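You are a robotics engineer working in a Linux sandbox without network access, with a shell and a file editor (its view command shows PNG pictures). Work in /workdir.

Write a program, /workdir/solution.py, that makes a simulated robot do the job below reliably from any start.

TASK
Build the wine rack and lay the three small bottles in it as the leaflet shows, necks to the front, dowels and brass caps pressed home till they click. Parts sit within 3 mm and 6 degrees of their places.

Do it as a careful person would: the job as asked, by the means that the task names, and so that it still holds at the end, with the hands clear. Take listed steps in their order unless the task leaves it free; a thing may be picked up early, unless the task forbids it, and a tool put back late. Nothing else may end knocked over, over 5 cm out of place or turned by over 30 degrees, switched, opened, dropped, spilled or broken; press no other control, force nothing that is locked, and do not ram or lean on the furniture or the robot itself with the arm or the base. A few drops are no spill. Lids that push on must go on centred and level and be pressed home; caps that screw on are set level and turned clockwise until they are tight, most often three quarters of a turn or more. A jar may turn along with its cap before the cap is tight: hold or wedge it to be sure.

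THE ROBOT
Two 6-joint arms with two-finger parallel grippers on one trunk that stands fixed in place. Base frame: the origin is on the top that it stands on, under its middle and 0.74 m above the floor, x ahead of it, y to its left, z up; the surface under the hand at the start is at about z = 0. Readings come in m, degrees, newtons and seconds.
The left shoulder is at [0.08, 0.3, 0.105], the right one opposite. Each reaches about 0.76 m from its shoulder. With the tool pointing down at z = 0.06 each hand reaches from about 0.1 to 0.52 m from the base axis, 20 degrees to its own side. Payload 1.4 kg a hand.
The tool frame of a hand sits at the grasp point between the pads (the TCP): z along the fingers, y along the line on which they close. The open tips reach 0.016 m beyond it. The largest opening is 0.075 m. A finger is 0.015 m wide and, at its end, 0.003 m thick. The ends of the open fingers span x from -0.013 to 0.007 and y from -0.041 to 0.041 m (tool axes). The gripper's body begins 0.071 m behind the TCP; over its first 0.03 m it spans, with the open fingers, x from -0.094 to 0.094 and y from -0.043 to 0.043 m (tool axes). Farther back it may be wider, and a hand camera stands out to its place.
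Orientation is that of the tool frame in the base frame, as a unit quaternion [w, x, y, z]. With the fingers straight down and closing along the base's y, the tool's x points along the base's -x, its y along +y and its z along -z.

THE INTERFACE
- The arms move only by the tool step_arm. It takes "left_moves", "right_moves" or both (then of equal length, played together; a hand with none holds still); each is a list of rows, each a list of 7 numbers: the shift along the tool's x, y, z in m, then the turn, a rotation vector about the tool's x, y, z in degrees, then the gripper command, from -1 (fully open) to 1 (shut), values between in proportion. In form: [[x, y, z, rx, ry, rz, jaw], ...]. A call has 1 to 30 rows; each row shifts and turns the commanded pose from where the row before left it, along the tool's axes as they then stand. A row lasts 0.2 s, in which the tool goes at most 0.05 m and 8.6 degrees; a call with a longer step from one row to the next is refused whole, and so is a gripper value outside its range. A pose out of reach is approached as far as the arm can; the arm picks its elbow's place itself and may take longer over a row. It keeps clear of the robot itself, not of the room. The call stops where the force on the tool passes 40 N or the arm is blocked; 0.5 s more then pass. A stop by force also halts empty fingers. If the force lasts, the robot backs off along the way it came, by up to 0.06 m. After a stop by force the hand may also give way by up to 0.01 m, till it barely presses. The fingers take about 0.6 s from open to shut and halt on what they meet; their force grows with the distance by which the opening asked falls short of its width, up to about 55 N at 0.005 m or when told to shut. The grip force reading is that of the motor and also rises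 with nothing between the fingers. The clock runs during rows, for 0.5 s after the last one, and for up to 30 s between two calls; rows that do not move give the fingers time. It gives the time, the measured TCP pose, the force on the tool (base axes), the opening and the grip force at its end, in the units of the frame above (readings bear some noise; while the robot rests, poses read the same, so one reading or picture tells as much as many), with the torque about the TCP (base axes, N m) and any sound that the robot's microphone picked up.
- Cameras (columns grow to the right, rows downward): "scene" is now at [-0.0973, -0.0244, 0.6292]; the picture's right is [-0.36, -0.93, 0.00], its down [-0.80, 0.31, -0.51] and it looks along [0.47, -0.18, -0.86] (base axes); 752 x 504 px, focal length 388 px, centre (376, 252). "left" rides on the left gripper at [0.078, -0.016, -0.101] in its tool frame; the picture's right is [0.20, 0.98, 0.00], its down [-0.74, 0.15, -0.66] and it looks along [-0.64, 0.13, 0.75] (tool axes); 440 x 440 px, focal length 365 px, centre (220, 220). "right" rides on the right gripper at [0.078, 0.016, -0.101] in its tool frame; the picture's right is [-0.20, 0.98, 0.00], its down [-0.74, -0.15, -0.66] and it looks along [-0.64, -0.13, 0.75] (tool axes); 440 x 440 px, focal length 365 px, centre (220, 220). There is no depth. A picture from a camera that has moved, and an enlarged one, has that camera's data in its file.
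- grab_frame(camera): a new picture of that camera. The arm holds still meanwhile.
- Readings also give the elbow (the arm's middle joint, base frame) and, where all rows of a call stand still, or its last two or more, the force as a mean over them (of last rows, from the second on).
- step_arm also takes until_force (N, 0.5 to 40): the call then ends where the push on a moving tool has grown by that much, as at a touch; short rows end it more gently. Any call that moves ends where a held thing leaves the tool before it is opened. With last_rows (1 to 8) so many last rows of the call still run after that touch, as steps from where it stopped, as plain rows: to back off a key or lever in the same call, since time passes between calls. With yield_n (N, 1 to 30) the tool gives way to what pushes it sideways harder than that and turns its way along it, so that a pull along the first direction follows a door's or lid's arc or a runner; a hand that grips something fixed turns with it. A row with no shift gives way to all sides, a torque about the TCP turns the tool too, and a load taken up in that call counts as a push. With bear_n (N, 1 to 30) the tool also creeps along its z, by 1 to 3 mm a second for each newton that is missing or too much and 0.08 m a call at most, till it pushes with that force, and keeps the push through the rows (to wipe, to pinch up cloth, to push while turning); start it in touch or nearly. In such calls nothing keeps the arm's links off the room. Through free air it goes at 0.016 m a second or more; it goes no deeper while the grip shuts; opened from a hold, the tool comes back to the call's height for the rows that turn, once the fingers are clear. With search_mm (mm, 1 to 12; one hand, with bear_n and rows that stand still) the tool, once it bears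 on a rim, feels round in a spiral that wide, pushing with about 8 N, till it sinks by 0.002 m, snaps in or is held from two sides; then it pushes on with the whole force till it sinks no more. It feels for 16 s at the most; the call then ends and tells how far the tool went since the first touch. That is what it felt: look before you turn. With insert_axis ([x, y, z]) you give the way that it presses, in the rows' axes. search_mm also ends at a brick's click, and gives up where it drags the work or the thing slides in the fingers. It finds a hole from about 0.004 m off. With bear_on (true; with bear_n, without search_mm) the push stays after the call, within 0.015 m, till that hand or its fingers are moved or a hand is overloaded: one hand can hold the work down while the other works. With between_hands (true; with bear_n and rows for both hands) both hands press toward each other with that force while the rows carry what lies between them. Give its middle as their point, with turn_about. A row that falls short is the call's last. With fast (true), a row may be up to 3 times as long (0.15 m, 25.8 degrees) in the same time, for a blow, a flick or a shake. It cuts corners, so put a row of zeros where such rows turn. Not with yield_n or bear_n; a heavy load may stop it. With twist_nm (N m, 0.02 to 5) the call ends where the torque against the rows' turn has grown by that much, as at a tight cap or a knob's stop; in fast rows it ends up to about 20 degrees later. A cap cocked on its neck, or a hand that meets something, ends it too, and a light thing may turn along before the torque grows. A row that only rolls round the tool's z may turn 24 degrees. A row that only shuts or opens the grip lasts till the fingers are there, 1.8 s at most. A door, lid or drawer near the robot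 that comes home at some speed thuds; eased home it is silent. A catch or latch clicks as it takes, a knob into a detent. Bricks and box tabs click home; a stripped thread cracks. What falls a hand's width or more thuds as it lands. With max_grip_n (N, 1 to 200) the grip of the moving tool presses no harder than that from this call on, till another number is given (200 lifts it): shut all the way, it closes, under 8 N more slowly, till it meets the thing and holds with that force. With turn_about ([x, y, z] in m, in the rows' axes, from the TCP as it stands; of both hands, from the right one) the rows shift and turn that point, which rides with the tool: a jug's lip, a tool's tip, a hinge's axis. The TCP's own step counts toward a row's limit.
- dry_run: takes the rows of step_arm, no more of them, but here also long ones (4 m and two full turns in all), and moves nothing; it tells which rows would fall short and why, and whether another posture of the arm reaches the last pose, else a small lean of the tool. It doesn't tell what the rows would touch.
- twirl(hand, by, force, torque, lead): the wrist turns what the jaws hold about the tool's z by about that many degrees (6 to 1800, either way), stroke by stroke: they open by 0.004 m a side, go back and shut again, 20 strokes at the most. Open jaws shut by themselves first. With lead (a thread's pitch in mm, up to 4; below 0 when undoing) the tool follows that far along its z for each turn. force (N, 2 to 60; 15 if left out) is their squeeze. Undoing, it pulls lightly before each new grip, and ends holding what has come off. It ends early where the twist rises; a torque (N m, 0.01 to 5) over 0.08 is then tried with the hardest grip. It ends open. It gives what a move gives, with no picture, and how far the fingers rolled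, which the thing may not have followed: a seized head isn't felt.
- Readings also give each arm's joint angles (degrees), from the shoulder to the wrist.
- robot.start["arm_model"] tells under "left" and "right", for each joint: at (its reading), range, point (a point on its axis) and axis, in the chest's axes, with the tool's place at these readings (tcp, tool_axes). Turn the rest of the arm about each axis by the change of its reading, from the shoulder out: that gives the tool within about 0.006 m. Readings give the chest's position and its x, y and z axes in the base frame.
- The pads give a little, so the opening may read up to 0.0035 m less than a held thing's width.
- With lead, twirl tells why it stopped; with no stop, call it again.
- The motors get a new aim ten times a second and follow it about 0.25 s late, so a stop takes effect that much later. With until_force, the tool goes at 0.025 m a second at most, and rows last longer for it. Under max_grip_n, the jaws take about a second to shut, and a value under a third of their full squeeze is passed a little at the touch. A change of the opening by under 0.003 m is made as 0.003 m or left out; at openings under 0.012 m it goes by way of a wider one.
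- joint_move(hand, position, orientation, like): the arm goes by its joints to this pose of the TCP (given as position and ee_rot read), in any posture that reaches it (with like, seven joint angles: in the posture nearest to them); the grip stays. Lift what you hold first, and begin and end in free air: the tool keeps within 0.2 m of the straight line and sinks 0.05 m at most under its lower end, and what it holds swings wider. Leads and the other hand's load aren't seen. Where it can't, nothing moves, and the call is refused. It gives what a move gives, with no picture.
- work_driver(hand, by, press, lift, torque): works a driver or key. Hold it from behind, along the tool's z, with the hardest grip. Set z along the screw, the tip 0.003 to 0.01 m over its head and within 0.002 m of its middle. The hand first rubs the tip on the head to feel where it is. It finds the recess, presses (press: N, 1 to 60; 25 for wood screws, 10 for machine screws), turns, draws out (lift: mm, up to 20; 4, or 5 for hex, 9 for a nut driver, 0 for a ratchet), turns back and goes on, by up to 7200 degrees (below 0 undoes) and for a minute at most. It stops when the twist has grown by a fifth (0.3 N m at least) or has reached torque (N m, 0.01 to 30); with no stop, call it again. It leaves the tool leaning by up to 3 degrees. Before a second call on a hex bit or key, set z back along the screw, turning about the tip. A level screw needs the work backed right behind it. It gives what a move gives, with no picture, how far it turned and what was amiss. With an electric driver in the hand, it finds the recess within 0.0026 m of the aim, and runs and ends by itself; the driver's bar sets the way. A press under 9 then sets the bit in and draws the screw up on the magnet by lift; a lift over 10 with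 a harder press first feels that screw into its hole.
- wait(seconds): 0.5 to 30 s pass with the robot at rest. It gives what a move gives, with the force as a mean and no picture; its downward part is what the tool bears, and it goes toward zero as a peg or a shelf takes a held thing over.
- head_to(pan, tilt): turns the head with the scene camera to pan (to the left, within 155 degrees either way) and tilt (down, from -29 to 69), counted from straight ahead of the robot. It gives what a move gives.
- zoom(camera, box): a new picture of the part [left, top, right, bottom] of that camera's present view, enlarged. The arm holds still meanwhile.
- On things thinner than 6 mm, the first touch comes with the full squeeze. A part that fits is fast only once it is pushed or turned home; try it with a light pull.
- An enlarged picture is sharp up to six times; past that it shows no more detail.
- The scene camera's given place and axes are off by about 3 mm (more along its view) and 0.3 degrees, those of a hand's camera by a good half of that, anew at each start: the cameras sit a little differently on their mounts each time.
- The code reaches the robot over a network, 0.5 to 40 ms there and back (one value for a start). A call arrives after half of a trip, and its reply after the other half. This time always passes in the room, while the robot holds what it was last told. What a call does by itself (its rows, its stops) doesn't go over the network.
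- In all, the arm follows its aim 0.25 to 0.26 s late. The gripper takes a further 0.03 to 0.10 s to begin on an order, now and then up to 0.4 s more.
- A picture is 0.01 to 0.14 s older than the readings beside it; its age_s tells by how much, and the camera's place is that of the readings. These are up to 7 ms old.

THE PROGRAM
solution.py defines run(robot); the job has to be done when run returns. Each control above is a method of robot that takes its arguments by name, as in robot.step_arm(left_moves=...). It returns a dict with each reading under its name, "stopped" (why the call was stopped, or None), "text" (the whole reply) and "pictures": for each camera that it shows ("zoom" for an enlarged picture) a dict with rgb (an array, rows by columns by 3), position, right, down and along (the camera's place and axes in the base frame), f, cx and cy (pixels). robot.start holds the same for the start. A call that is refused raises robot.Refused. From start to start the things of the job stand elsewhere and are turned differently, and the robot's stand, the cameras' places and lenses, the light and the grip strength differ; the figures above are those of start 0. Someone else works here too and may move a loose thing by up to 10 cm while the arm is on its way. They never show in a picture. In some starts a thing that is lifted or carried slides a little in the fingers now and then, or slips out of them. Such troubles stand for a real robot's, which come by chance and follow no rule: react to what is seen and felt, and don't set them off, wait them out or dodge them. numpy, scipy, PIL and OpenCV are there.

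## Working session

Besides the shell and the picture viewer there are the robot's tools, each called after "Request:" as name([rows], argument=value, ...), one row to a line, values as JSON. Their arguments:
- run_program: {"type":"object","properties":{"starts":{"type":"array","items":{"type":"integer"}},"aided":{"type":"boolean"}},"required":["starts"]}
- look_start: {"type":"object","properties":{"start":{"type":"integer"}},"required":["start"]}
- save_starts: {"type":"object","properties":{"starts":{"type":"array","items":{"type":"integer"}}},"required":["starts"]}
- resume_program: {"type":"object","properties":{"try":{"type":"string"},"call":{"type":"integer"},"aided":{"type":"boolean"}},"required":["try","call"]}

Start 0 reads:
t: 0.0
left_position: [0.3976, 0.2931, 0.1131]
left_ee_rot: [-0.005, -0.004, 1.0, -0.007]
left_force: [0.0, 0.3, -0.9]
left_wrist_torque: [-0.02, -0.01, 0.01]
left_finger_gap: 0.0751
left_grip_force: 0.1
left_joint angles: [0.7, 25.2, 0.0, 76.6, 78.8, 89.2, 1.0]
left_elbow: [0.1919, 0.298, 0.3439]
right_position: [0.3978, -0.2937, 0.1216]
right_ee_rot: [-0.009, 0.004, 1.0, 0.005]
right_force: [-0.3, 0.7, 0.2]
right_wrist_torque: [0.02, 0.0, -0.03]
right_finger_gap: 0.0751
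right_grip_force: 0.0
right_joint angles: [0.6, 25.7, 0.0, 73.9, 81.4, 89.3, 1.0]
right_elbow: [0.1951, -0.2979, 0.3429]
chest position: [0.0, -0.0001, 0.105]
chest axes: [[1.0, 0.0, 0.0], [0.0, 1.0, 0.0], [0.0, 0.0, 1.0]]
head pan, tilt: [-21.3, 59.5]
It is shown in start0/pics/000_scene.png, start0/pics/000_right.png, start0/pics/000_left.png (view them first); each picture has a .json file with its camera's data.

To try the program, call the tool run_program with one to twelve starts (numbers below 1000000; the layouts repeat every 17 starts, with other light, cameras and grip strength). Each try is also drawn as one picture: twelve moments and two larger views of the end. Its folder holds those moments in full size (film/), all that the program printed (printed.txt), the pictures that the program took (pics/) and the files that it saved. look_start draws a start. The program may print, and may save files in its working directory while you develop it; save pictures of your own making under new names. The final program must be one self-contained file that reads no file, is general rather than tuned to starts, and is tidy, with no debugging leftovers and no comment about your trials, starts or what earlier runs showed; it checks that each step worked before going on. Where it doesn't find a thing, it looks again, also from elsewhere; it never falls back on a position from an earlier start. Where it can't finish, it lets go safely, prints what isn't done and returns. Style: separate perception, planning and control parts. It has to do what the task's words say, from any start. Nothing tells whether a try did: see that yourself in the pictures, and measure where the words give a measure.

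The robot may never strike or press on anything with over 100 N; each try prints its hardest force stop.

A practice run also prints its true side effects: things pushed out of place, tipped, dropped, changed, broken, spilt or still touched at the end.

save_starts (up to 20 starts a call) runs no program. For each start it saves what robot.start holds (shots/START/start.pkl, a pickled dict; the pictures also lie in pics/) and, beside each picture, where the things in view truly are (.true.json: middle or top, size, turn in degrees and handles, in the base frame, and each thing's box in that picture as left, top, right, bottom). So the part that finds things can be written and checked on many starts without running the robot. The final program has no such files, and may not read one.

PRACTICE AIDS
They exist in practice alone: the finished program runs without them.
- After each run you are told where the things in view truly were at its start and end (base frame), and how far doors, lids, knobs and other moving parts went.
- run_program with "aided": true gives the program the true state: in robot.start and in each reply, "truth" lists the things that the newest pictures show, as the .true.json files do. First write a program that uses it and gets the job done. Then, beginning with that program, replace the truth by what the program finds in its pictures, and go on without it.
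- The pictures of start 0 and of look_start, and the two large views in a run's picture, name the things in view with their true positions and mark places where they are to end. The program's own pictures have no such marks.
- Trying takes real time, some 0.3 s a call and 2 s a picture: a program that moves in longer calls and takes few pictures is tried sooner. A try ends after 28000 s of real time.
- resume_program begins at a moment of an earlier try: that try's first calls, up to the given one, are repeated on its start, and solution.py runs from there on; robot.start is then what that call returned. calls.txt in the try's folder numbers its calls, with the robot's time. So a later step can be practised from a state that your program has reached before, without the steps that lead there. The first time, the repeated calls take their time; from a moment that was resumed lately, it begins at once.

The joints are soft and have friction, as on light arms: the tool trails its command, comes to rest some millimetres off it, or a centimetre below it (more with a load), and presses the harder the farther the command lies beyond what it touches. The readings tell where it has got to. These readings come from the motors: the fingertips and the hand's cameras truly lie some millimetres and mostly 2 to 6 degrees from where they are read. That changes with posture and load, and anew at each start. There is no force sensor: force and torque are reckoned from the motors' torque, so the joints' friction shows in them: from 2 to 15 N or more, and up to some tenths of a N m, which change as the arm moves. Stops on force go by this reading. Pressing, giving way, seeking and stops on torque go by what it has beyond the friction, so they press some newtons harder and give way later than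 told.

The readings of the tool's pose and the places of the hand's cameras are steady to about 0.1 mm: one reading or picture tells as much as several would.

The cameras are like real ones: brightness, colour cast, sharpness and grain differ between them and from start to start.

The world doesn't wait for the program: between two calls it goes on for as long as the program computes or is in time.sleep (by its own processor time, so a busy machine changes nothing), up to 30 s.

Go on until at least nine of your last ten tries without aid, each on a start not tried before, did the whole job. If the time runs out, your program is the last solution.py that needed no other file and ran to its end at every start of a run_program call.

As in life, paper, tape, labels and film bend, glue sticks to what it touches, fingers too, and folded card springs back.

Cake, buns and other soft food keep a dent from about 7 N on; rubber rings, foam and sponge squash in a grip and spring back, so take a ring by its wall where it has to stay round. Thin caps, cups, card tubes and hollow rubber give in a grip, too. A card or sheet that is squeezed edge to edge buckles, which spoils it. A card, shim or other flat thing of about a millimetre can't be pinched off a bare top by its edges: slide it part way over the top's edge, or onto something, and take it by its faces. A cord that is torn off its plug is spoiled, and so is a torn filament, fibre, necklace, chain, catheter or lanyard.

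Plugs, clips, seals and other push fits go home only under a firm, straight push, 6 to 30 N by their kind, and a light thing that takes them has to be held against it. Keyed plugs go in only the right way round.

```bash
cd /workdir; ls -laR . | head -50; cat start0/pics/*.json; nproc; free -g; python3 -V
```

```text
.:
total 16
drwxr-xr-x  4 agent agent 4096 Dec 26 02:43 .
drwxr-xr-x 22 root  root  4096 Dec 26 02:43 ..
drwxr-xr-x  2 agent agent 4096 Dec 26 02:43 pics
drwxr-xr-x  3 agent agent 4096 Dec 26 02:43 start0

./pics:
total 8
drwxr-xr-x 2 agent agent 4096 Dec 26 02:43 .
drwxr-xr-x 4 agent agent 4096 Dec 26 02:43 ..

./start0:
total 12
drwxr-xr-x 3 agent agent 4096 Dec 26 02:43 .
drwxr-xr-x 4 agent agent 4096 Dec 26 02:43 ..
drwxr-xr-x 2 agent agent 4096 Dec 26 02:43 pics

./start0/pics:
total 1044
drwxr-xr-x 2 agent agent   4096 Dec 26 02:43 .
drwxr-xr-x 3 agent agent   4096 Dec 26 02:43 ..
-rw-r--r-- 1 agent agent    196 Jan  1  1970 000_left.json
-rw-r--r-- 1 agent agent 195096 Jan  1  1970 000_left.png
-rw-r--r-- 1 agent agent    199 Jan  1  1970 000_right.json
-rw-r--r-- 1 agent agent 300873 Jan  1  1970 000_right.png
-rw-r--r-- 1 agent agent    201 Jan  1  1970 000_scene.json
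-rw-r--r-- 1 agent agent 544905 Jan  1  1970 000_scene.png
{"position": [0.321, 0.2777, 0.2144], "right": [-0.2105, 0.9775, -0.0107], "down": [0.7448, 0.1675, 0.6459], "along": [0.6333, 0.128, -0.7633], "f": 364.8, "cx": 220.0, "cy": 220.0, "age_s": 0.04}{"position": [0.3219, -0.2776, 0.2243], "right": [0.2083, 0.978, 0.0074], "down": [0.7495, -0.1645, 0.6412], "along": [0.6284, -0.1281, -0.7672], "f": 364.8, "cx": 220.0, "cy": 220.0, "age_s": 0.025}{"position": [-0.0973, -0.0244, 0.6292], "right": [-0.3631, -0.9317, 0.0], "down": [-0.8029, 0.3129, -0.5073], "along": [0.4727, -0.1842, -0.8618], "f": 388.0, "cx": 376.0, "cy": 252.0, "age_s": 0.032}2
               total        used        free      shared  buff/cache   available
Mem:               3           0           3           0           0           3
Swap:              0           0           0
Python 3.13.15
```

View /workdir/start0/pics/000_scene.png

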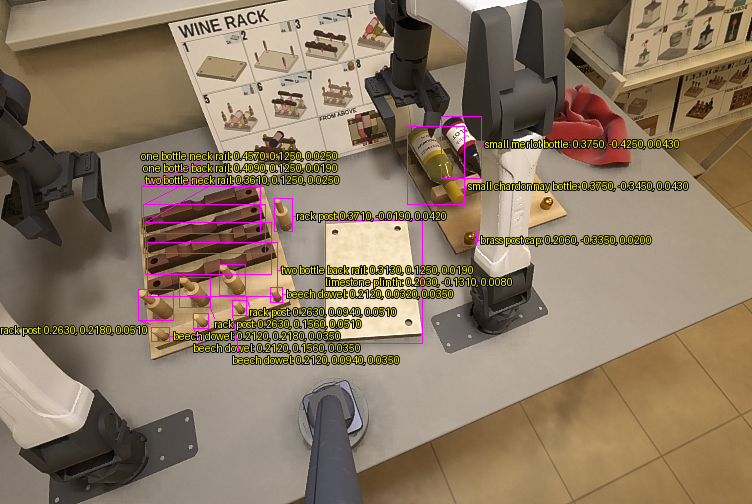

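View /workdir/start0/pics/000_right.png

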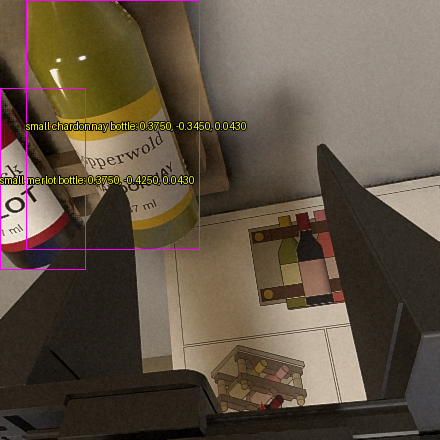

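View /workdir/start0/pics/000_left.png

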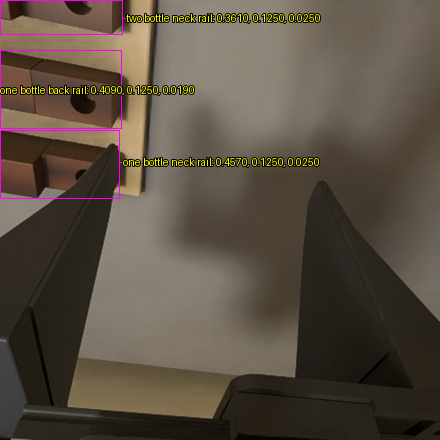

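Request:
save_starts(starts=[0,1,2,3,4,5,6,7,8,9,10,11,12,13,14,15,16])

```text
shots/0: start.pkl, pics/000_scene.true.json, pics/000_right.true.json, pics/000_left.true.json
shots/1: start.pkl, pics/000_scene.true.json, pics/000_right.true.json, pics/000_left.true.json
shots/2: start.pkl, pics/000_scene.true.json, pics/000_right.true.json, pics/000_left.true.json
shots/3: start.pkl, pics/000_scene.true.json, pics/000_right.true.json, pics/000_left.true.json
shots/4: start.pkl, pics/000_scene.true.json, pics/000_right.true.json, pics/000_left.true.json
shots/5: start.pkl, pics/000_scene.true.json, pics/000_right.true.json, pics/000_left.true.json
shots/6: start.pkl, pics/000_scene.true.json, pics/000_right.true.json, pics/000_left.true.json
shots/7: start.pkl, pics/000_scene.true.json, pics/000_right.true.json, pics/000_left.true.json
shots/8: start.pkl, pics/000_scene.true.json, pics/000_right.true.json, pics/000_left.true.json
shots/9: start.pkl, pics/000_scene.true.json, pics/000_right.true.json, pics/000_left.true.json
shots/10: start.pkl, pics/000_scene.true.json, pics/000_right.true.json, pics/000_left.true.json
shots/11: start.pkl, pics/000_scene.true.json, pics/000_right.true.json, pics/000_left.true.json
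shots/12: start.pkl, pics/000_scene.true.json, pics/000_right.true.json, pics/000_left.true.json
shots/13: start.pkl, pics/000_scene.true.json, pics/000_right.true.json, pics/000_left.true.json
shots/14: start.pkl, pics/000_scene.true.json, pics/000_right.true.json, pics/000_left.true.json
shots/15: start.pkl, pics/000_scene.true.json, pics/000_right.true.json, pics/000_left.true.json
shots/16: start.pkl, pics/000_scene.true.json, pics/000_right.true.json, pics/000_left.true.json
```

```bash
cd /workdir; ls shots/0 shots/0/pics; cat shots/0/pics/000_scene.true.json; python3 -c "
import pickle
d=pickle.load(open('shots/0/start.pkl','rb'))
for k,v in d.items():
    if k=='pictures':
        for c,p in v.items(): print(c,{a:(b.shape if hasattr(b,'shape') else b) for a,b in p.items()})
    else: print(k,v)
"; pip list 2>/dev/null
```

```text
shots/0:
pics
start.pkl

shots/0/pics:
000_left.json
000_left.png
000_left.true.json
000_right.json
000_right.png
000_right.true.json
000_scene.json
000_scene.png
000_scene.true.json
{"time_s": 0.0, "things": [{"name": "limestone plinth", "centre": [0.203, -0.131, 0.008], "size": [0.23, 0.16, 0.016], "yaw": -17.0, "tilt": 0, "foot_top_z": [0.0, 0.016], "box": [325, 220, 422, 343]}, {"name": "rack post", "centre": [0.263, 0.218, 0.051], "size": [0.024, 0.024, 0.083], "yaw": -90.0, "tilt": 0, "foot_top_z": [0.009, 0.092], "box": [138, 289, 173, 320]}, {"name": "rack post", "centre": [0.263, 0.156, 0.051], "size": [0.024, 0.024, 0.083], "yaw": -90.0, "tilt": 0, "foot_top_z": [0.009, 0.092], "box": [179, 277, 210, 307]}, {"name": "rack post", "centre": [0.263, 0.094, 0.051], "size": [0.024, 0.024, 0.083], "yaw": -90.0, "tilt": 0, "foot_top_z": [0.009, 0.092], "box": [219, 264, 245, 295]}, {"name": "rack post", "centre": [0.371, -0.019, 0.042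], "size": [0.024, 0.024, 0.083], "yaw": 98.0, "tilt": 0, "foot_top_z": [0.0, 0.083], "box": [274, 198, 292, 231]}, {"name": "two bottle back rail", "centre": [0.313, 0.125, 0.019], "size": [0.22, 0.024, 0.02], "yaw": -90.0, "tilt": 0, "foot_top_z": [0.009, 0.029], "box": [147, 242, 277, 296]}, {"name": "two bottle neck rail", "centre": [0.361, 0.125, 0.025], "size": [0.22, 0.024, 0.032], "yaw": -90.0, "tilt": 0, "foot_top_z": [0.009, 0.041], "box": [145, 222, 271, 274]}, {"name": "one bottle back rail", "centre": [0.409, 0.125, 0.019], "size": [0.22, 0.024, 0.02], "yaw": -90.0, "tilt": 0, "foot_top_z": [0.009, 0.029], "box": [143, 204, 265, 253]}, {"name": "one bottle neck rail", "centre": [0.457, 0.125, 0.025], "size": [0.22, 0.024, 0.032], "yaw": -90.0, "tilt": 0, "foot_top_z": [0.009, 0.041], "box": [141, 186, 260, 233]}, {"name": "small merlot bottle", "centre": [0.375, -0.425, 0.043], "size": [0.052, 0.052, 0.19], "yaw": -90.0, "tilt": 90, "foot_top_z": [0.017, 0.069], "box": [441, 116, 481, 178]}, {"name": "small chardonnay bottle", "centre": [0.375, -0.345, 0.043], "size": [0.052, 0.052, 0.19], "yaw": -90.0, "tilt": 90, "foot_top_z": [0.017, 0.069], "box": [407, 126, 464, 204]}, {"name": "beech dowel", "centre": [0.212, 0.218, 0.035], "size": [0.012, 0.012, 0.048], "yaw": -90.0, "tilt": 0, "foot_top_z": [0.011, 0.059], "box": [151, 327, 169, 341]}, {"name": "brass post cap", "centre": [0.206, -0.335, 0.02], "size": [0.021, 0.021, 0.022], "yaw": -15.0, "tilt": 0, "foot_top_z": [0.009, 0.031], "box": [463, 231, 476, 245]}, {"name": "beech dowel", "centre": [0.212, 0.156, 0.035], "size": [0.012, 0.012, 0.048], "yaw": -90.0, "tilt": 0, "foot_top_z": [0.011, 0.059], "box": [193, 313, 208, 328]}, {"name": "beech dowel", "centre": [0.212, 0.094, 0.035], "size": [0.012,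 0.012, 0.048], "yaw": -90.0, "tilt": 0, "foot_top_z": [0.011, 0.059], "box": [232, 300, 246, 315]}, {"name": "beech dowel", "centre": [0.212, 0.032, 0.035], "size": [0.012, 0.012, 0.048], "yaw": -90.0, "tilt": 0, "foot_top_z": [0.011, 0.059], "box": [270, 287, 282, 302]}]}stopped None
text t: 0.0
left_position: [0.3976, 0.2931, 0.1131]
left_ee_rot: [-0.005, -0.004, 1.0, -0.007]
left_force: [0.0, 0.3, -0.9]
left_wrist_torque: [-0.02, -0.01, 0.01]
left_finger_gap: 0.0751
left_grip_force: 0.1
left_joint angles: [0.7, 25.2, 0.0, 76.6, 78.8, 89.2, 1.0]
left_elbow: [0.1919, 0.298, 0.3439]
right_position: [0.3978, -0.2937, 0.1216]
right_ee_rot: [-0.009, 0.004, 1.0, 0.005]
right_force: [-0.3, 0.7, 0.2]
right_wrist_torque: [0.02, 0.0, -0.03]
right_finger_gap: 0.0751
right_grip_force: 0.0
right_joint angles: [0.6, 25.7, 0.0, 73.9, 81.4, 89.3, 1.0]
right_elbow: [0.1951, -0.2979, 0.3429]
chest position: [0.0, -0.0001, 0.105]
chest axes: [[1.0, 0.0, 0.0], [0.0, 1.0, 0.0], [0.0, 0.0, 1.0]]
head pan, tilt: [-21.3, 59.5]
t 0.0
left_position [0.3976, 0.2931, 0.1131]
left_ee_rot [-0.005, -0.004, 1.0, -0.007]
left_force [0.0, 0.3, -0.9]
left_wrist_torque [-0.02, -0.01, 0.01]
left_finger_gap 0.0751
left_grip_force 0.1
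left_joint angles [0.7, 25.2, 0.0, 76.6, 78.8, 89.2, 1.0]
left_elbow [0.1919, 0.298, 0.3439]
right_position [0.3978, -0.2937, 0.1216]
right_ee_rot [-0.009, 0.004, 1.0, 0.005]
right_force [-0.3, 0.7, 0.2]
right_wrist_torque [0.02, 0.0, -0.03]
right_finger_gap 0.0751
right_grip_force 0.0
right_joint angles [0.6, 25.7, 0.0, 73.9, 81.4, 89.3, 1.0]
right_elbow [0.1951, -0.2979, 0.3429]
chest position [0.0, -0.0001, 0.105]
chest axes [[1.0, 0.0, 0.0], [0.0, 1.0, 0.0], [0.0, 0.0, 1.0]]
head pan, tilt [-21.3, 59.5]
scene {'position': (3,), 'right': (3,), 'down': (3,), 'along': (3,), 'f': 388.0, 'cx': 376.0, 'cy': 252.0, 'age_s': 0.032, 'rgb': (504, 752, 3)}
right {'position': (3,), 'right': (3,), 'down': (3,), 'along': (3,), 'f': 364.8, 'cx': 220.0, 'cy': 220.0, 'age_s': 0.025, 'rgb': (440, 440, 3)}
left {'position': (3,), 'right': (3,), 'down': (3,), 'along': (3,), 'f': 364.8, 'cx': 220.0, 'cy': 220.0, 'age_s': 0.04, 'rgb': (440, 440, 3)}
arm_model {'left': {'at': [0.67, 25.17, 0.0, 76.63, 78.84, 89.22, 1.05], 'range': [[-148.0, 173.0], [-88.0, 118.0], [0.0, 0.0], [2.0, 175.0], [-88.0, 88.0], [2.0, 178.0], [-118.0, 118.0]], 'point': [[0.06, 0.3, -0.0409], [0.08, 0.2997, 0.0], [0.08, 0.2997, 0.0], [0.1923, 0.2984, 0.239], [0.4443, 0.2955, 0.2476], [0.483, 0.2951, 0.1732], [0.4431, 0.295, 0.1383]], 'axis': [[0.0, 0.0, -1.0], [0.0117, 0.9999, 0.0], [0.0, 0.0, 0.0], [0.0117, 0.9999, 0.0], [0.0117, 0.9999, 0.0], [0.9999, -0.0117, -0.0111], [0.0112, 0.0135, 0.9998]], 'slides': [False, False, False, False, False, False, False], 'tcp': [0.3977, 0.293, 0.0079], 'tool_axes': [[-0.9999, -0.0067, 0.0113], [-0.0068, 0.9999, -0.0134], [-0.0112, -0.0135, -0.9998]]}, 'right': {'at': [0.63, 25.74, 0.0, 73.86, 81.42, 89.34, 1.0], 'range': [[-148.0, 173.0], [-88.0, 118.0], [0.0, 0.0], [2.0, 175.0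], [-88.0, 88.0], [2.0, 178.0], [-118.0, 118.0]], 'point': [[0.06, -0.3, -0.0409], [0.08, -0.2998, 0.0], [0.08, -0.2998, 0.0], [0.1946, -0.2985, 0.2378], [0.4462, -0.2957, 0.2561], [0.4844, -0.2953, 0.1814], [0.4442, -0.2954, 0.1469]], 'axis': [[0.0, 0.0, 1.0], [-0.011, 0.9999, 0.0], [0.0, 0.0, 0.0], [-0.011, 0.9999, 0.0], [-0.011, 0.9999, 0.0], [-0.9998, -0.011, 0.0178], [-0.018, 0.0114, -0.9998]], 'slides': [False, False, False, False, False, False, False], 'tcp': [0.3979, -0.2936, 0.0167], 'tool_axes': [[-0.9998, 0.0065, 0.018], [0.0067, 0.9999, 0.0113], [-0.018, 0.0114, -0.9998]]}}
```

```bash
cd /workdir; python3 -c "
import json,glob
for s in range(17):
    seen={}
    print('== start',s, json.load(open(f'shots/{s}/pics/000_scene.json')))
    for c in ['scene','left','right']:
        for t in json.load(open(f'shots/{s}/pics/000_{c}.true.json'))['things']:
            seen[(t['name'],tuple(t['centre']))]=t
    for k in sorted(seen):
        t=seen[k]; print('  ',t['name'],t['centre'],t['yaw'],t['tilt'],t['size'], {a:b for a,b in t.items() if a not in ['name','centre','yaw','tilt','size','box','foot_top_z']} or '')
" > layouts.txt; head -130 layouts.txt; python3 -c "
from PIL import Image
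for k in range(3):
    W=Image.new('RGB',(752*2,504*3))
    for i in range(6):
        s=k*6+i
        if s<17: W.paste(Image.open(f'shots/{s}/pics/000_scene.png'),(752*(i%2),504*(i//2)))
    W.save(f'pics/all{k}.png')
"; python3 -c "import cv2,scipy,numpy,PIL;print(cv2.__version__,scipy.__version__,numpy.__version__,PIL.__version__)"; python3 -c "import mujoco" ; python3 -c "import torch"; python3 -c "import matplotlib"; which gcc g++ cc
```

```text
== start 0 {'position': [-0.0973, -0.0244, 0.6292], 'right': [-0.3631, -0.9317, 0.0], 'down': [-0.8029, 0.3129, -0.5073], 'along': [0.4727, -0.1842, -0.8618], 'f': 388.0, 'cx': 376.0, 'cy': 252.0, 'age_s': 0.032}
   beech dowel [0.212, 0.032, 0.035] -90.0 0 [0.012, 0.012, 0.048] 
   beech dowel [0.212, 0.094, 0.035] -90.0 0 [0.012, 0.012, 0.048] 
   beech dowel [0.212, 0.156, 0.035] -90.0 0 [0.012, 0.012, 0.048] 
   beech dowel [0.212, 0.218, 0.035] -90.0 0 [0.012, 0.012, 0.048] 
   brass post cap [0.206, -0.335, 0.02] -15.0 0 [0.021, 0.021, 0.022] 
   limestone plinth [0.203, -0.131, 0.008] -17.0 0 [0.23, 0.16, 0.016] 
   one bottle back rail [0.409, 0.125, 0.019] -90.0 0 [0.22, 0.024, 0.02] 
   one bottle neck rail [0.457, 0.125, 0.025] -90.0 0 [0.22, 0.024, 0.032] 
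   rack post [0.263, 0.094, 0.051] -90.0 0 [0.024, 0.024, 0.083] 
   rack post [0.263, 0.156, 0.051] -90.0 0 [0.024, 0.024, 0.083] 
   rack post [0.263, 0.218, 0.051] -90.0 0 [0.024, 0.024, 0.083] 
   rack post [0.371, -0.019, 0.042] 98.0 0 [0.024, 0.024, 0.083] 
   small chardonnay bottle [0.375, -0.345, 0.043] -90.0 90 [0.052, 0.052, 0.19] 
   small merlot bottle [0.375, -0.425, 0.043] -90.0 90 [0.052, 0.052, 0.19] 
   two bottle back rail [0.313, 0.125, 0.019] -90.0 0 [0.22, 0.024, 0.02] 
   two bottle neck rail [0.361, 0.125, 0.025] -90.0 0 [0.22, 0.024, 0.032] 
== start 1 {'position': [-0.0915, -0.0114, 0.6315], 'right': [-0.1642, -0.9864, 0.0], 'down': [-0.8319, 0.1384, -0.5374], 'along': [0.5301, -0.0882, -0.8434], 'f': 351.0, 'cx': 376.0, 'cy': 252.0, 'age_s': 0.039}
   beech dowel [0.194, 0.011, 0.015] 22.0 90 [0.012, 0.012, 0.048] 
   beech dowel [0.212, 0.094, 0.035] -90.0 0 [0.012, 0.012, 0.048] 
   beech dowel [0.212, 0.156, 0.035] -90.0 0 [0.012, 0.012, 0.048] 
   beech dowel [0.212, 0.218, 0.035] -90.0 0 [0.012, 0.012, 0.048] 
   brass post cap [0.223, -0.332, 0.02] -90.0 0 [0.021, 0.021, 0.022] 
   limestone plinth [0.355, -0.158, 0.008] -170.0 0 [0.23, 0.16, 0.016] 
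   one bottle back rail [0.409, 0.125, 0.019] -90.0 0 [0.22, 0.024, 0.02] 
   one bottle neck rail [0.474, 0.233, 0.025] 97.0 0 [0.22, 0.024, 0.032] 
   rack post [0.188, -0.043, 0.042] 64.0 0 [0.024, 0.024, 0.083] 
   rack post [0.248, 0.165, 0.051] 100.0 0 [0.024, 0.024, 0.083] 
   rack post [0.252, 0.113, 0.051] 44.0 0 [0.024, 0.024, 0.083] 
   rack post [0.263, 0.218, 0.051] -90.0 0 [0.024, 0.024, 0.083] 
   small chardonnay bottle [0.375, -0.345, 0.043] -90.0 90 [0.052, 0.052, 0.19] 
   small merlot bottle [0.375, -0.425, 0.043] -90.0 90 [0.052, 0.052, 0.19] 
   two bottle back rail [0.313, 0.125, 0.019] -90.0 0 [0.22, 0.024, 0.02] 
   two bottle neck rail [0.366, 0.114, 0.025] -91.0 0 [0.22, 0.024, 0.032] 
== start 2 {'position': [-0.0899, -0.0218, 0.6363], 'right': [-0.2973, -0.9548, 0.0], 'down': [-0.7693, 0.2395, -0.5922], 'along': [0.5654, -0.1761, -0.8058], 'f': 389.3, 'cx': 376.0, 'cy': 252.0, 'age_s': 0.018}
   beech dowel [0.193, -0.035, 0.006] 67.0 90 [0.012, 0.012, 0.048] 
   beech dowel [0.212, 0.094, 0.035] -90.0 0 [0.012, 0.012, 0.048] 
   beech dowel [0.212, 0.156, 0.035] -90.0 0 [0.012, 0.012, 0.048] 
   beech dowel [0.212, 0.218, 0.035] -90.0 0 [0.012, 0.012, 0.048] 
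   brass post cap [0.223, -0.332, 0.02] -90.0 0 [0.021, 0.021, 0.022] 
   limestone plinth [0.31, -0.161, 0.008] 158.0 0 [0.23, 0.16, 0.016] 
   one bottle back rail [0.409, 0.125, 0.019] -90.0 0 [0.22, 0.024, 0.02] 
   one bottle neck rail [0.457, 0.125, 0.025] -90.0 0 [0.22, 0.024, 0.032] 
   rack post [0.263, 0.094, 0.051] -90.0 0 [0.024, 0.024, 0.083] 
   rack post [0.263, 0.156, 0.051] -90.0 0 [0.024, 0.024, 0.083] 
   rack post [0.263, 0.218, 0.051] -90.0 0 [0.024, 0.024, 0.083] 
   rack post [0.265, -0.047, 0.025] -10.0 70 [0.024, 0.024, 0.083] 
   small chardonnay bottle [0.375, -0.345, 0.043] -90.0 90 [0.052, 0.052, 0.19] 
   small merlot bottle [0.375, -0.425, 0.043] -90.0 90 [0.052, 0.052, 0.19] 
   two bottle back rail [0.313, 0.125, 0.019] -90.0 0 [0.22, 0.024, 0.02] 
   two bottle neck rail [0.361, 0.125, 0.025] -90.0 0 [0.22, 0.024, 0.032] 
== start 3 {'position': [-0.0851, -0.0146, 0.6402], 'right': [-0.1912, -0.9815, 0.0], 'down': [-0.7596, 0.148, -0.6333], 'along': [0.6216, -0.1211, -0.7739], 'f': 281.0, 'cx': 376.0, 'cy': 252.0, 'age_s': 0.035}
   beech dowel [0.212, 0.032, 0.035] -90.0 0 [0.012, 0.012, 0.048] 
   beech dowel [0.212, 0.094, 0.035] -90.0 0 [0.012, 0.012, 0.048] 
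   beech dowel [0.212, 0.156, 0.035] -90.0 0 [0.012, 0.012, 0.048] 
   beech dowel [0.212, 0.218, 0.035] -90.0 0 [0.012, 0.012, 0.048] 
   brass post cap [0.222, -0.33, 0.02] -93.0 0 [0.021, 0.021, 0.022] 
   limestone plinth [0.311, -0.185, 0.008] -177.0 0 [0.23, 0.16, 0.016] 
   one bottle back rail [0.409, 0.125, 0.019] -90.0 0 [0.22, 0.024, 0.02] 
   one bottle neck rail [0.463, 0.139, 0.025] -96.0 0 [0.22, 0.024, 0.032] 
   rack post [0.262, 0.175, 0.051] -124.0 0 [0.024, 0.024, 0.083] 
   rack post [0.263, 0.094, 0.051] -90.0 0 [0.024, 0.024, 0.083] 
   rack post [0.263, 0.218, 0.051] -90.0 0 [0.024, 0.024, 0.083] 
   rack post [0.399, -0.053, 0.042] -104.0 0 [0.024, 0.024, 0.083] 
   small chardonnay bottle [0.373, -0.352, 0.043] -93.0 90 [0.052, 0.052, 0.19] 
   small merlot bottle [0.368, -0.432, 0.043] -93.0 90 [0.052, 0.052, 0.19] 
   two bottle back rail [0.318, 0.218, 0.019] 93.0 0 [0.22, 0.024, 0.02] 
   two bottle neck rail [0.361, 0.125, 0.025] -90.0 0 [0.22, 0.024, 0.032] 
== start 4 {'position': [-0.0969, -0.0213, 0.6286], 'right': [-0.3202, -0.9474, 0.0], 'down': [-0.8204, 0.2773, -0.5], 'along': [0.4737, -0.1601, -0.866], 'f': 310.4, 'cx': 376.0, 'cy': 252.0, 'age_s': 0.089}
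   beech dowel [0.212, 0.044, 0.035] -90.0 0 [0.012, 0.012, 0.048] 
   beech dowel [0.212, 0.106, 0.035] -90.0 0 [0.012, 0.012, 0.048] 
   beech dowel [0.212, 0.168, 0.035] -90.0 0 [0.012, 0.012, 0.048] 
   brass post cap [0.223, -0.505, 0.02] -89.0 0 [0.021, 0.021, 0.022] 
   limestone plinth [0.296, -0.207, 0.008] -86.0 0 [0.23, 0.16, 0.016] 
   one bottle back rail [0.409, 0.075, 0.019] -90.0 0 [0.22, 0.024, 0.02] 
   one bottle neck rail [0.457, 0.075, 0.025] -90.0 0 [0.22, 0.024, 0.032] 
   rack post [0.176, 0.173, 0.042] 20.0 0 [0.024, 0.024, 0.083] 
   rack post [0.241, -0.09, 0.026] 70.0 69 [0.024, 0.024, 0.083] 
   rack post [0.255, 0.089, 0.051] 19.0 0 [0.024, 0.024, 0.083] 
   rack post [0.257, 0.147, 0.051] -87.0 0 [0.024, 0.024, 0.083] 
   small chardonnay bottle [0.373, -0.391, 0.043] -89.0 90 [0.052, 0.052, 0.19] 
   small merlot bottle [0.375, -0.471, 0.043] -89.0 90 [0.052, 0.052, 0.19] 
   small rose bottle [0.376, -0.551, 0.043] -89.0 90 [0.052, 0.052, 0.19] 
   two bottle back rail [0.313, 0.075, 0.019] -90.0 0 [0.22, 0.024, 0.02] 
   two bottle neck rail [0.361, 0.075, 0.025] -90.0 0 [0.22, 0.024, 0.032] 
== start 5 {'position': [-0.0869, -0.0042, 0.636], 'right': [-0.0573, -0.9984, 0.0], 'down': [-0.8064, 0.0463, -0.5895], 'along': [0.5885, -0.0338, -0.8078], 'f': 324.9, 'cx': 376.0, 'cy': 252.0, 'age_s': 0.041}
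   beech dowel [0.13, 0.234, 0.006] 179.0 90 [0.012, 0.012, 0.048] 
   beech dowel [0.162, 0.144, 0.035] -90.0 0 [0.012, 0.012, 0.048] 
   beech dowel [0.162, 0.206, 0.035] -90.0 0 [0.012, 0.012, 0.048] 
   brass post cap [0.169, -0.28, 0.02] -91.0 0 [0.021, 0.021, 0.022] 
   limestone plinth [0.246, -0.099, 0.008] -89.0 0 [0.23, 0.16, 0.016] 
   one bottle back rail [0.359, 0.175, 0.019] -90.0 0 [0.22, 0.024, 0.02] 
   one bottle neck rail [0.446, 0.259, 0.022] 77.0 10 [0.22, 0.024, 0.032] 
   rack post [0.125, 0.199, 0.042] 65.0 0 [0.024, 0.024, 0.083] 
   rack post [0.187, 0.275, 0.051] 9.0 0 [0.024, 0.024, 0.083] 
   rack post [0.213, 0.144, 0.051] -90.0 0 [0.024, 0.024, 0.083] 
   rack post [0.39, -0.002, 0.042] -124.0 0 [0.024, 0.024, 0.083] 
   small chardonnay bottle [0.321, -0.295, 0.043] -91.0 90 [0.052, 0.052, 0.19] 
   small merlot bottle [0.32, -0.375, 0.043] -91.0 90 [0.052, 0.052, 0.19] 
   small rose bottle [0.319, -0.455, 0.043] -91.0 90 [0.052, 0.052, 0.19] 
   two bottle back rail [0.263, 0.175, 0.019] -90.0 0 [0.22, 0.024, 0.02] 
   two bottle neck rail [0.311, 0.175, 0.025] -90.0 0 [0.22, 0.024, 0.032] 
== start 6 {'position': [-0.0916, -0.013, 0.6317], 'right': [-0.1868, -0.9824, 0.0], 'down': [-0.8272, 0.1572, -0.5395], 'along': [0.53, -0.1008, -0.842], 'f': 319.7, 'cx': 376.0, 'cy': 252.0, 'age_s': 0.014}
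   beech dowel [0.212, 0.094, 0.035] -90.0 0 [0.012, 0.012, 0.048] 
   beech dowel [0.212, 0.156, 0.035] -90.0 0 [0.012, 0.012, 0.048] 
   beech dowel [0.212, 0.218, 0.035] -90.0 0 [0.012, 0.012, 0.048] 
   brass post cap [0.223, -0.332, 0.02] -90.0 0 [0.021, 0.021, 0.022] 
   limestone plinth [0.199, -0.111, 0.008] 10.0 0 [0.23, 0.16, 0.016] 
   one bottle back rail [0.409, 0.125, 0.019] -90.0 0 [0.22, 0.024, 0.02] 
   one bottle neck rail [0.457, 0.125, 0.025] -90.0 0 [0.22, 0.024, 0.032] 
   rack post [0.257, 0.163, 0.051] -67.0 0 [0.024, 0.024, 0.083] 
   rack post [0.263, 0.032, 0.051] -90.0 0 [0.024, 0.024, 0.083] 
   rack post [0.263, 0.094, 0.051] -90.0 0 [0.024, 0.024, 0.083] 
   rack post [0.263, 0.218, 0.051] -90.0 0 [0.024, 0.024, 0.083] 
   small chardonnay bottle [0.375, -0.345, 0.043] -90.0 90 [0.052, 0.052, 0.19] 
   small merlot bottle [0.375, -0.425, 0.043] -90.0 90 [0.052, 0.052, 0.19] 
   small rose bottle [0.375, -0.505, 0.043] -90.0 90 [0.052, 0.052, 0.19] 
   two bottle back rail [0.313, 0.125, 0.019] -90.0 0 [0.22, 0.024, 0.02] 
   two bottle neck rail [0.361, 0.125, 0.025] -90.0 0 [0.22, 0.024, 0.032] 
== start 7 {'position': [-0.093, -0.018, 0.6314], 'right': [-0.2596, -0.9657, 0.0], 'down': [-0.8153, 0.2191, -0.536], 'along': [0.5176, -0.1391, -0.8442], 'f': 288.7, 'cx': 376.0, 'cy': 252.0, 'age_s': 0.017}
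   beech dowel [0.158, 0.099, 0.006] 2.0 90 [0.012, 0.012, 0.048] 
   beech dowel [0.212, 0.032, 0.035] -90.0 0 [0.012, 0.012, 0.048] 
   beech dowel [0.212, 0.156, 0.035] -90.0 0 [0.012, 0.012, 0.048] 
   beech dowel [0.212, 0.218, 0.035] -90.0 0 [0.012, 0.012, 0.048] 
   brass post cap [0.223, -0.332, 0.02] -90.0 0 [0.021, 0.021, 0.022] 
   limestone plinth [0.307, -0.161, 0.008] -91.0 0 [0.23, 0.16, 0.016] 
   one bottle back rail [0.409, 0.125, 0.019] -90.0 0 [0.22, 0.024, 0.02] 
   one bottle neck rail [0.465, 0.188, 0.025] 87.0 0 [0.22, 0.024, 0.032] 
   rack post [0.175, 0.163, 0.042] 69.0 0 [0.024, 0.024, 0.083] 
   rack post [0.257, -0.04, 0.027] -179.0 66 [0.024, 0.024, 0.083] 
4.12.0 1.16.1 2.3.5 12.3.0Traceback (most recent call last):
  File "<string>", line 1, in <module>
    import torch
ModuleNotFoundError: No module named 'torch'
Traceback (most recent call last):
  File "<string>", line 1, in <module>
    import matplotlib
ModuleNotFoundError: No module named 'matplotlib'
which: no gcc in (/usr/local/sbin:/usr/local/bin:/usr/sbin:/usr/bin:/sbin:/bin)
which: no g++ in (/usr/local/sbin:/usr/local/bin:/usr/sbin:/usr/bin:/sbin:/bin)
which: no cc in (/usr/local/sbin:/usr/local/bin:/usr/sbin:/usr/bin:/sbin:/bin)
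```

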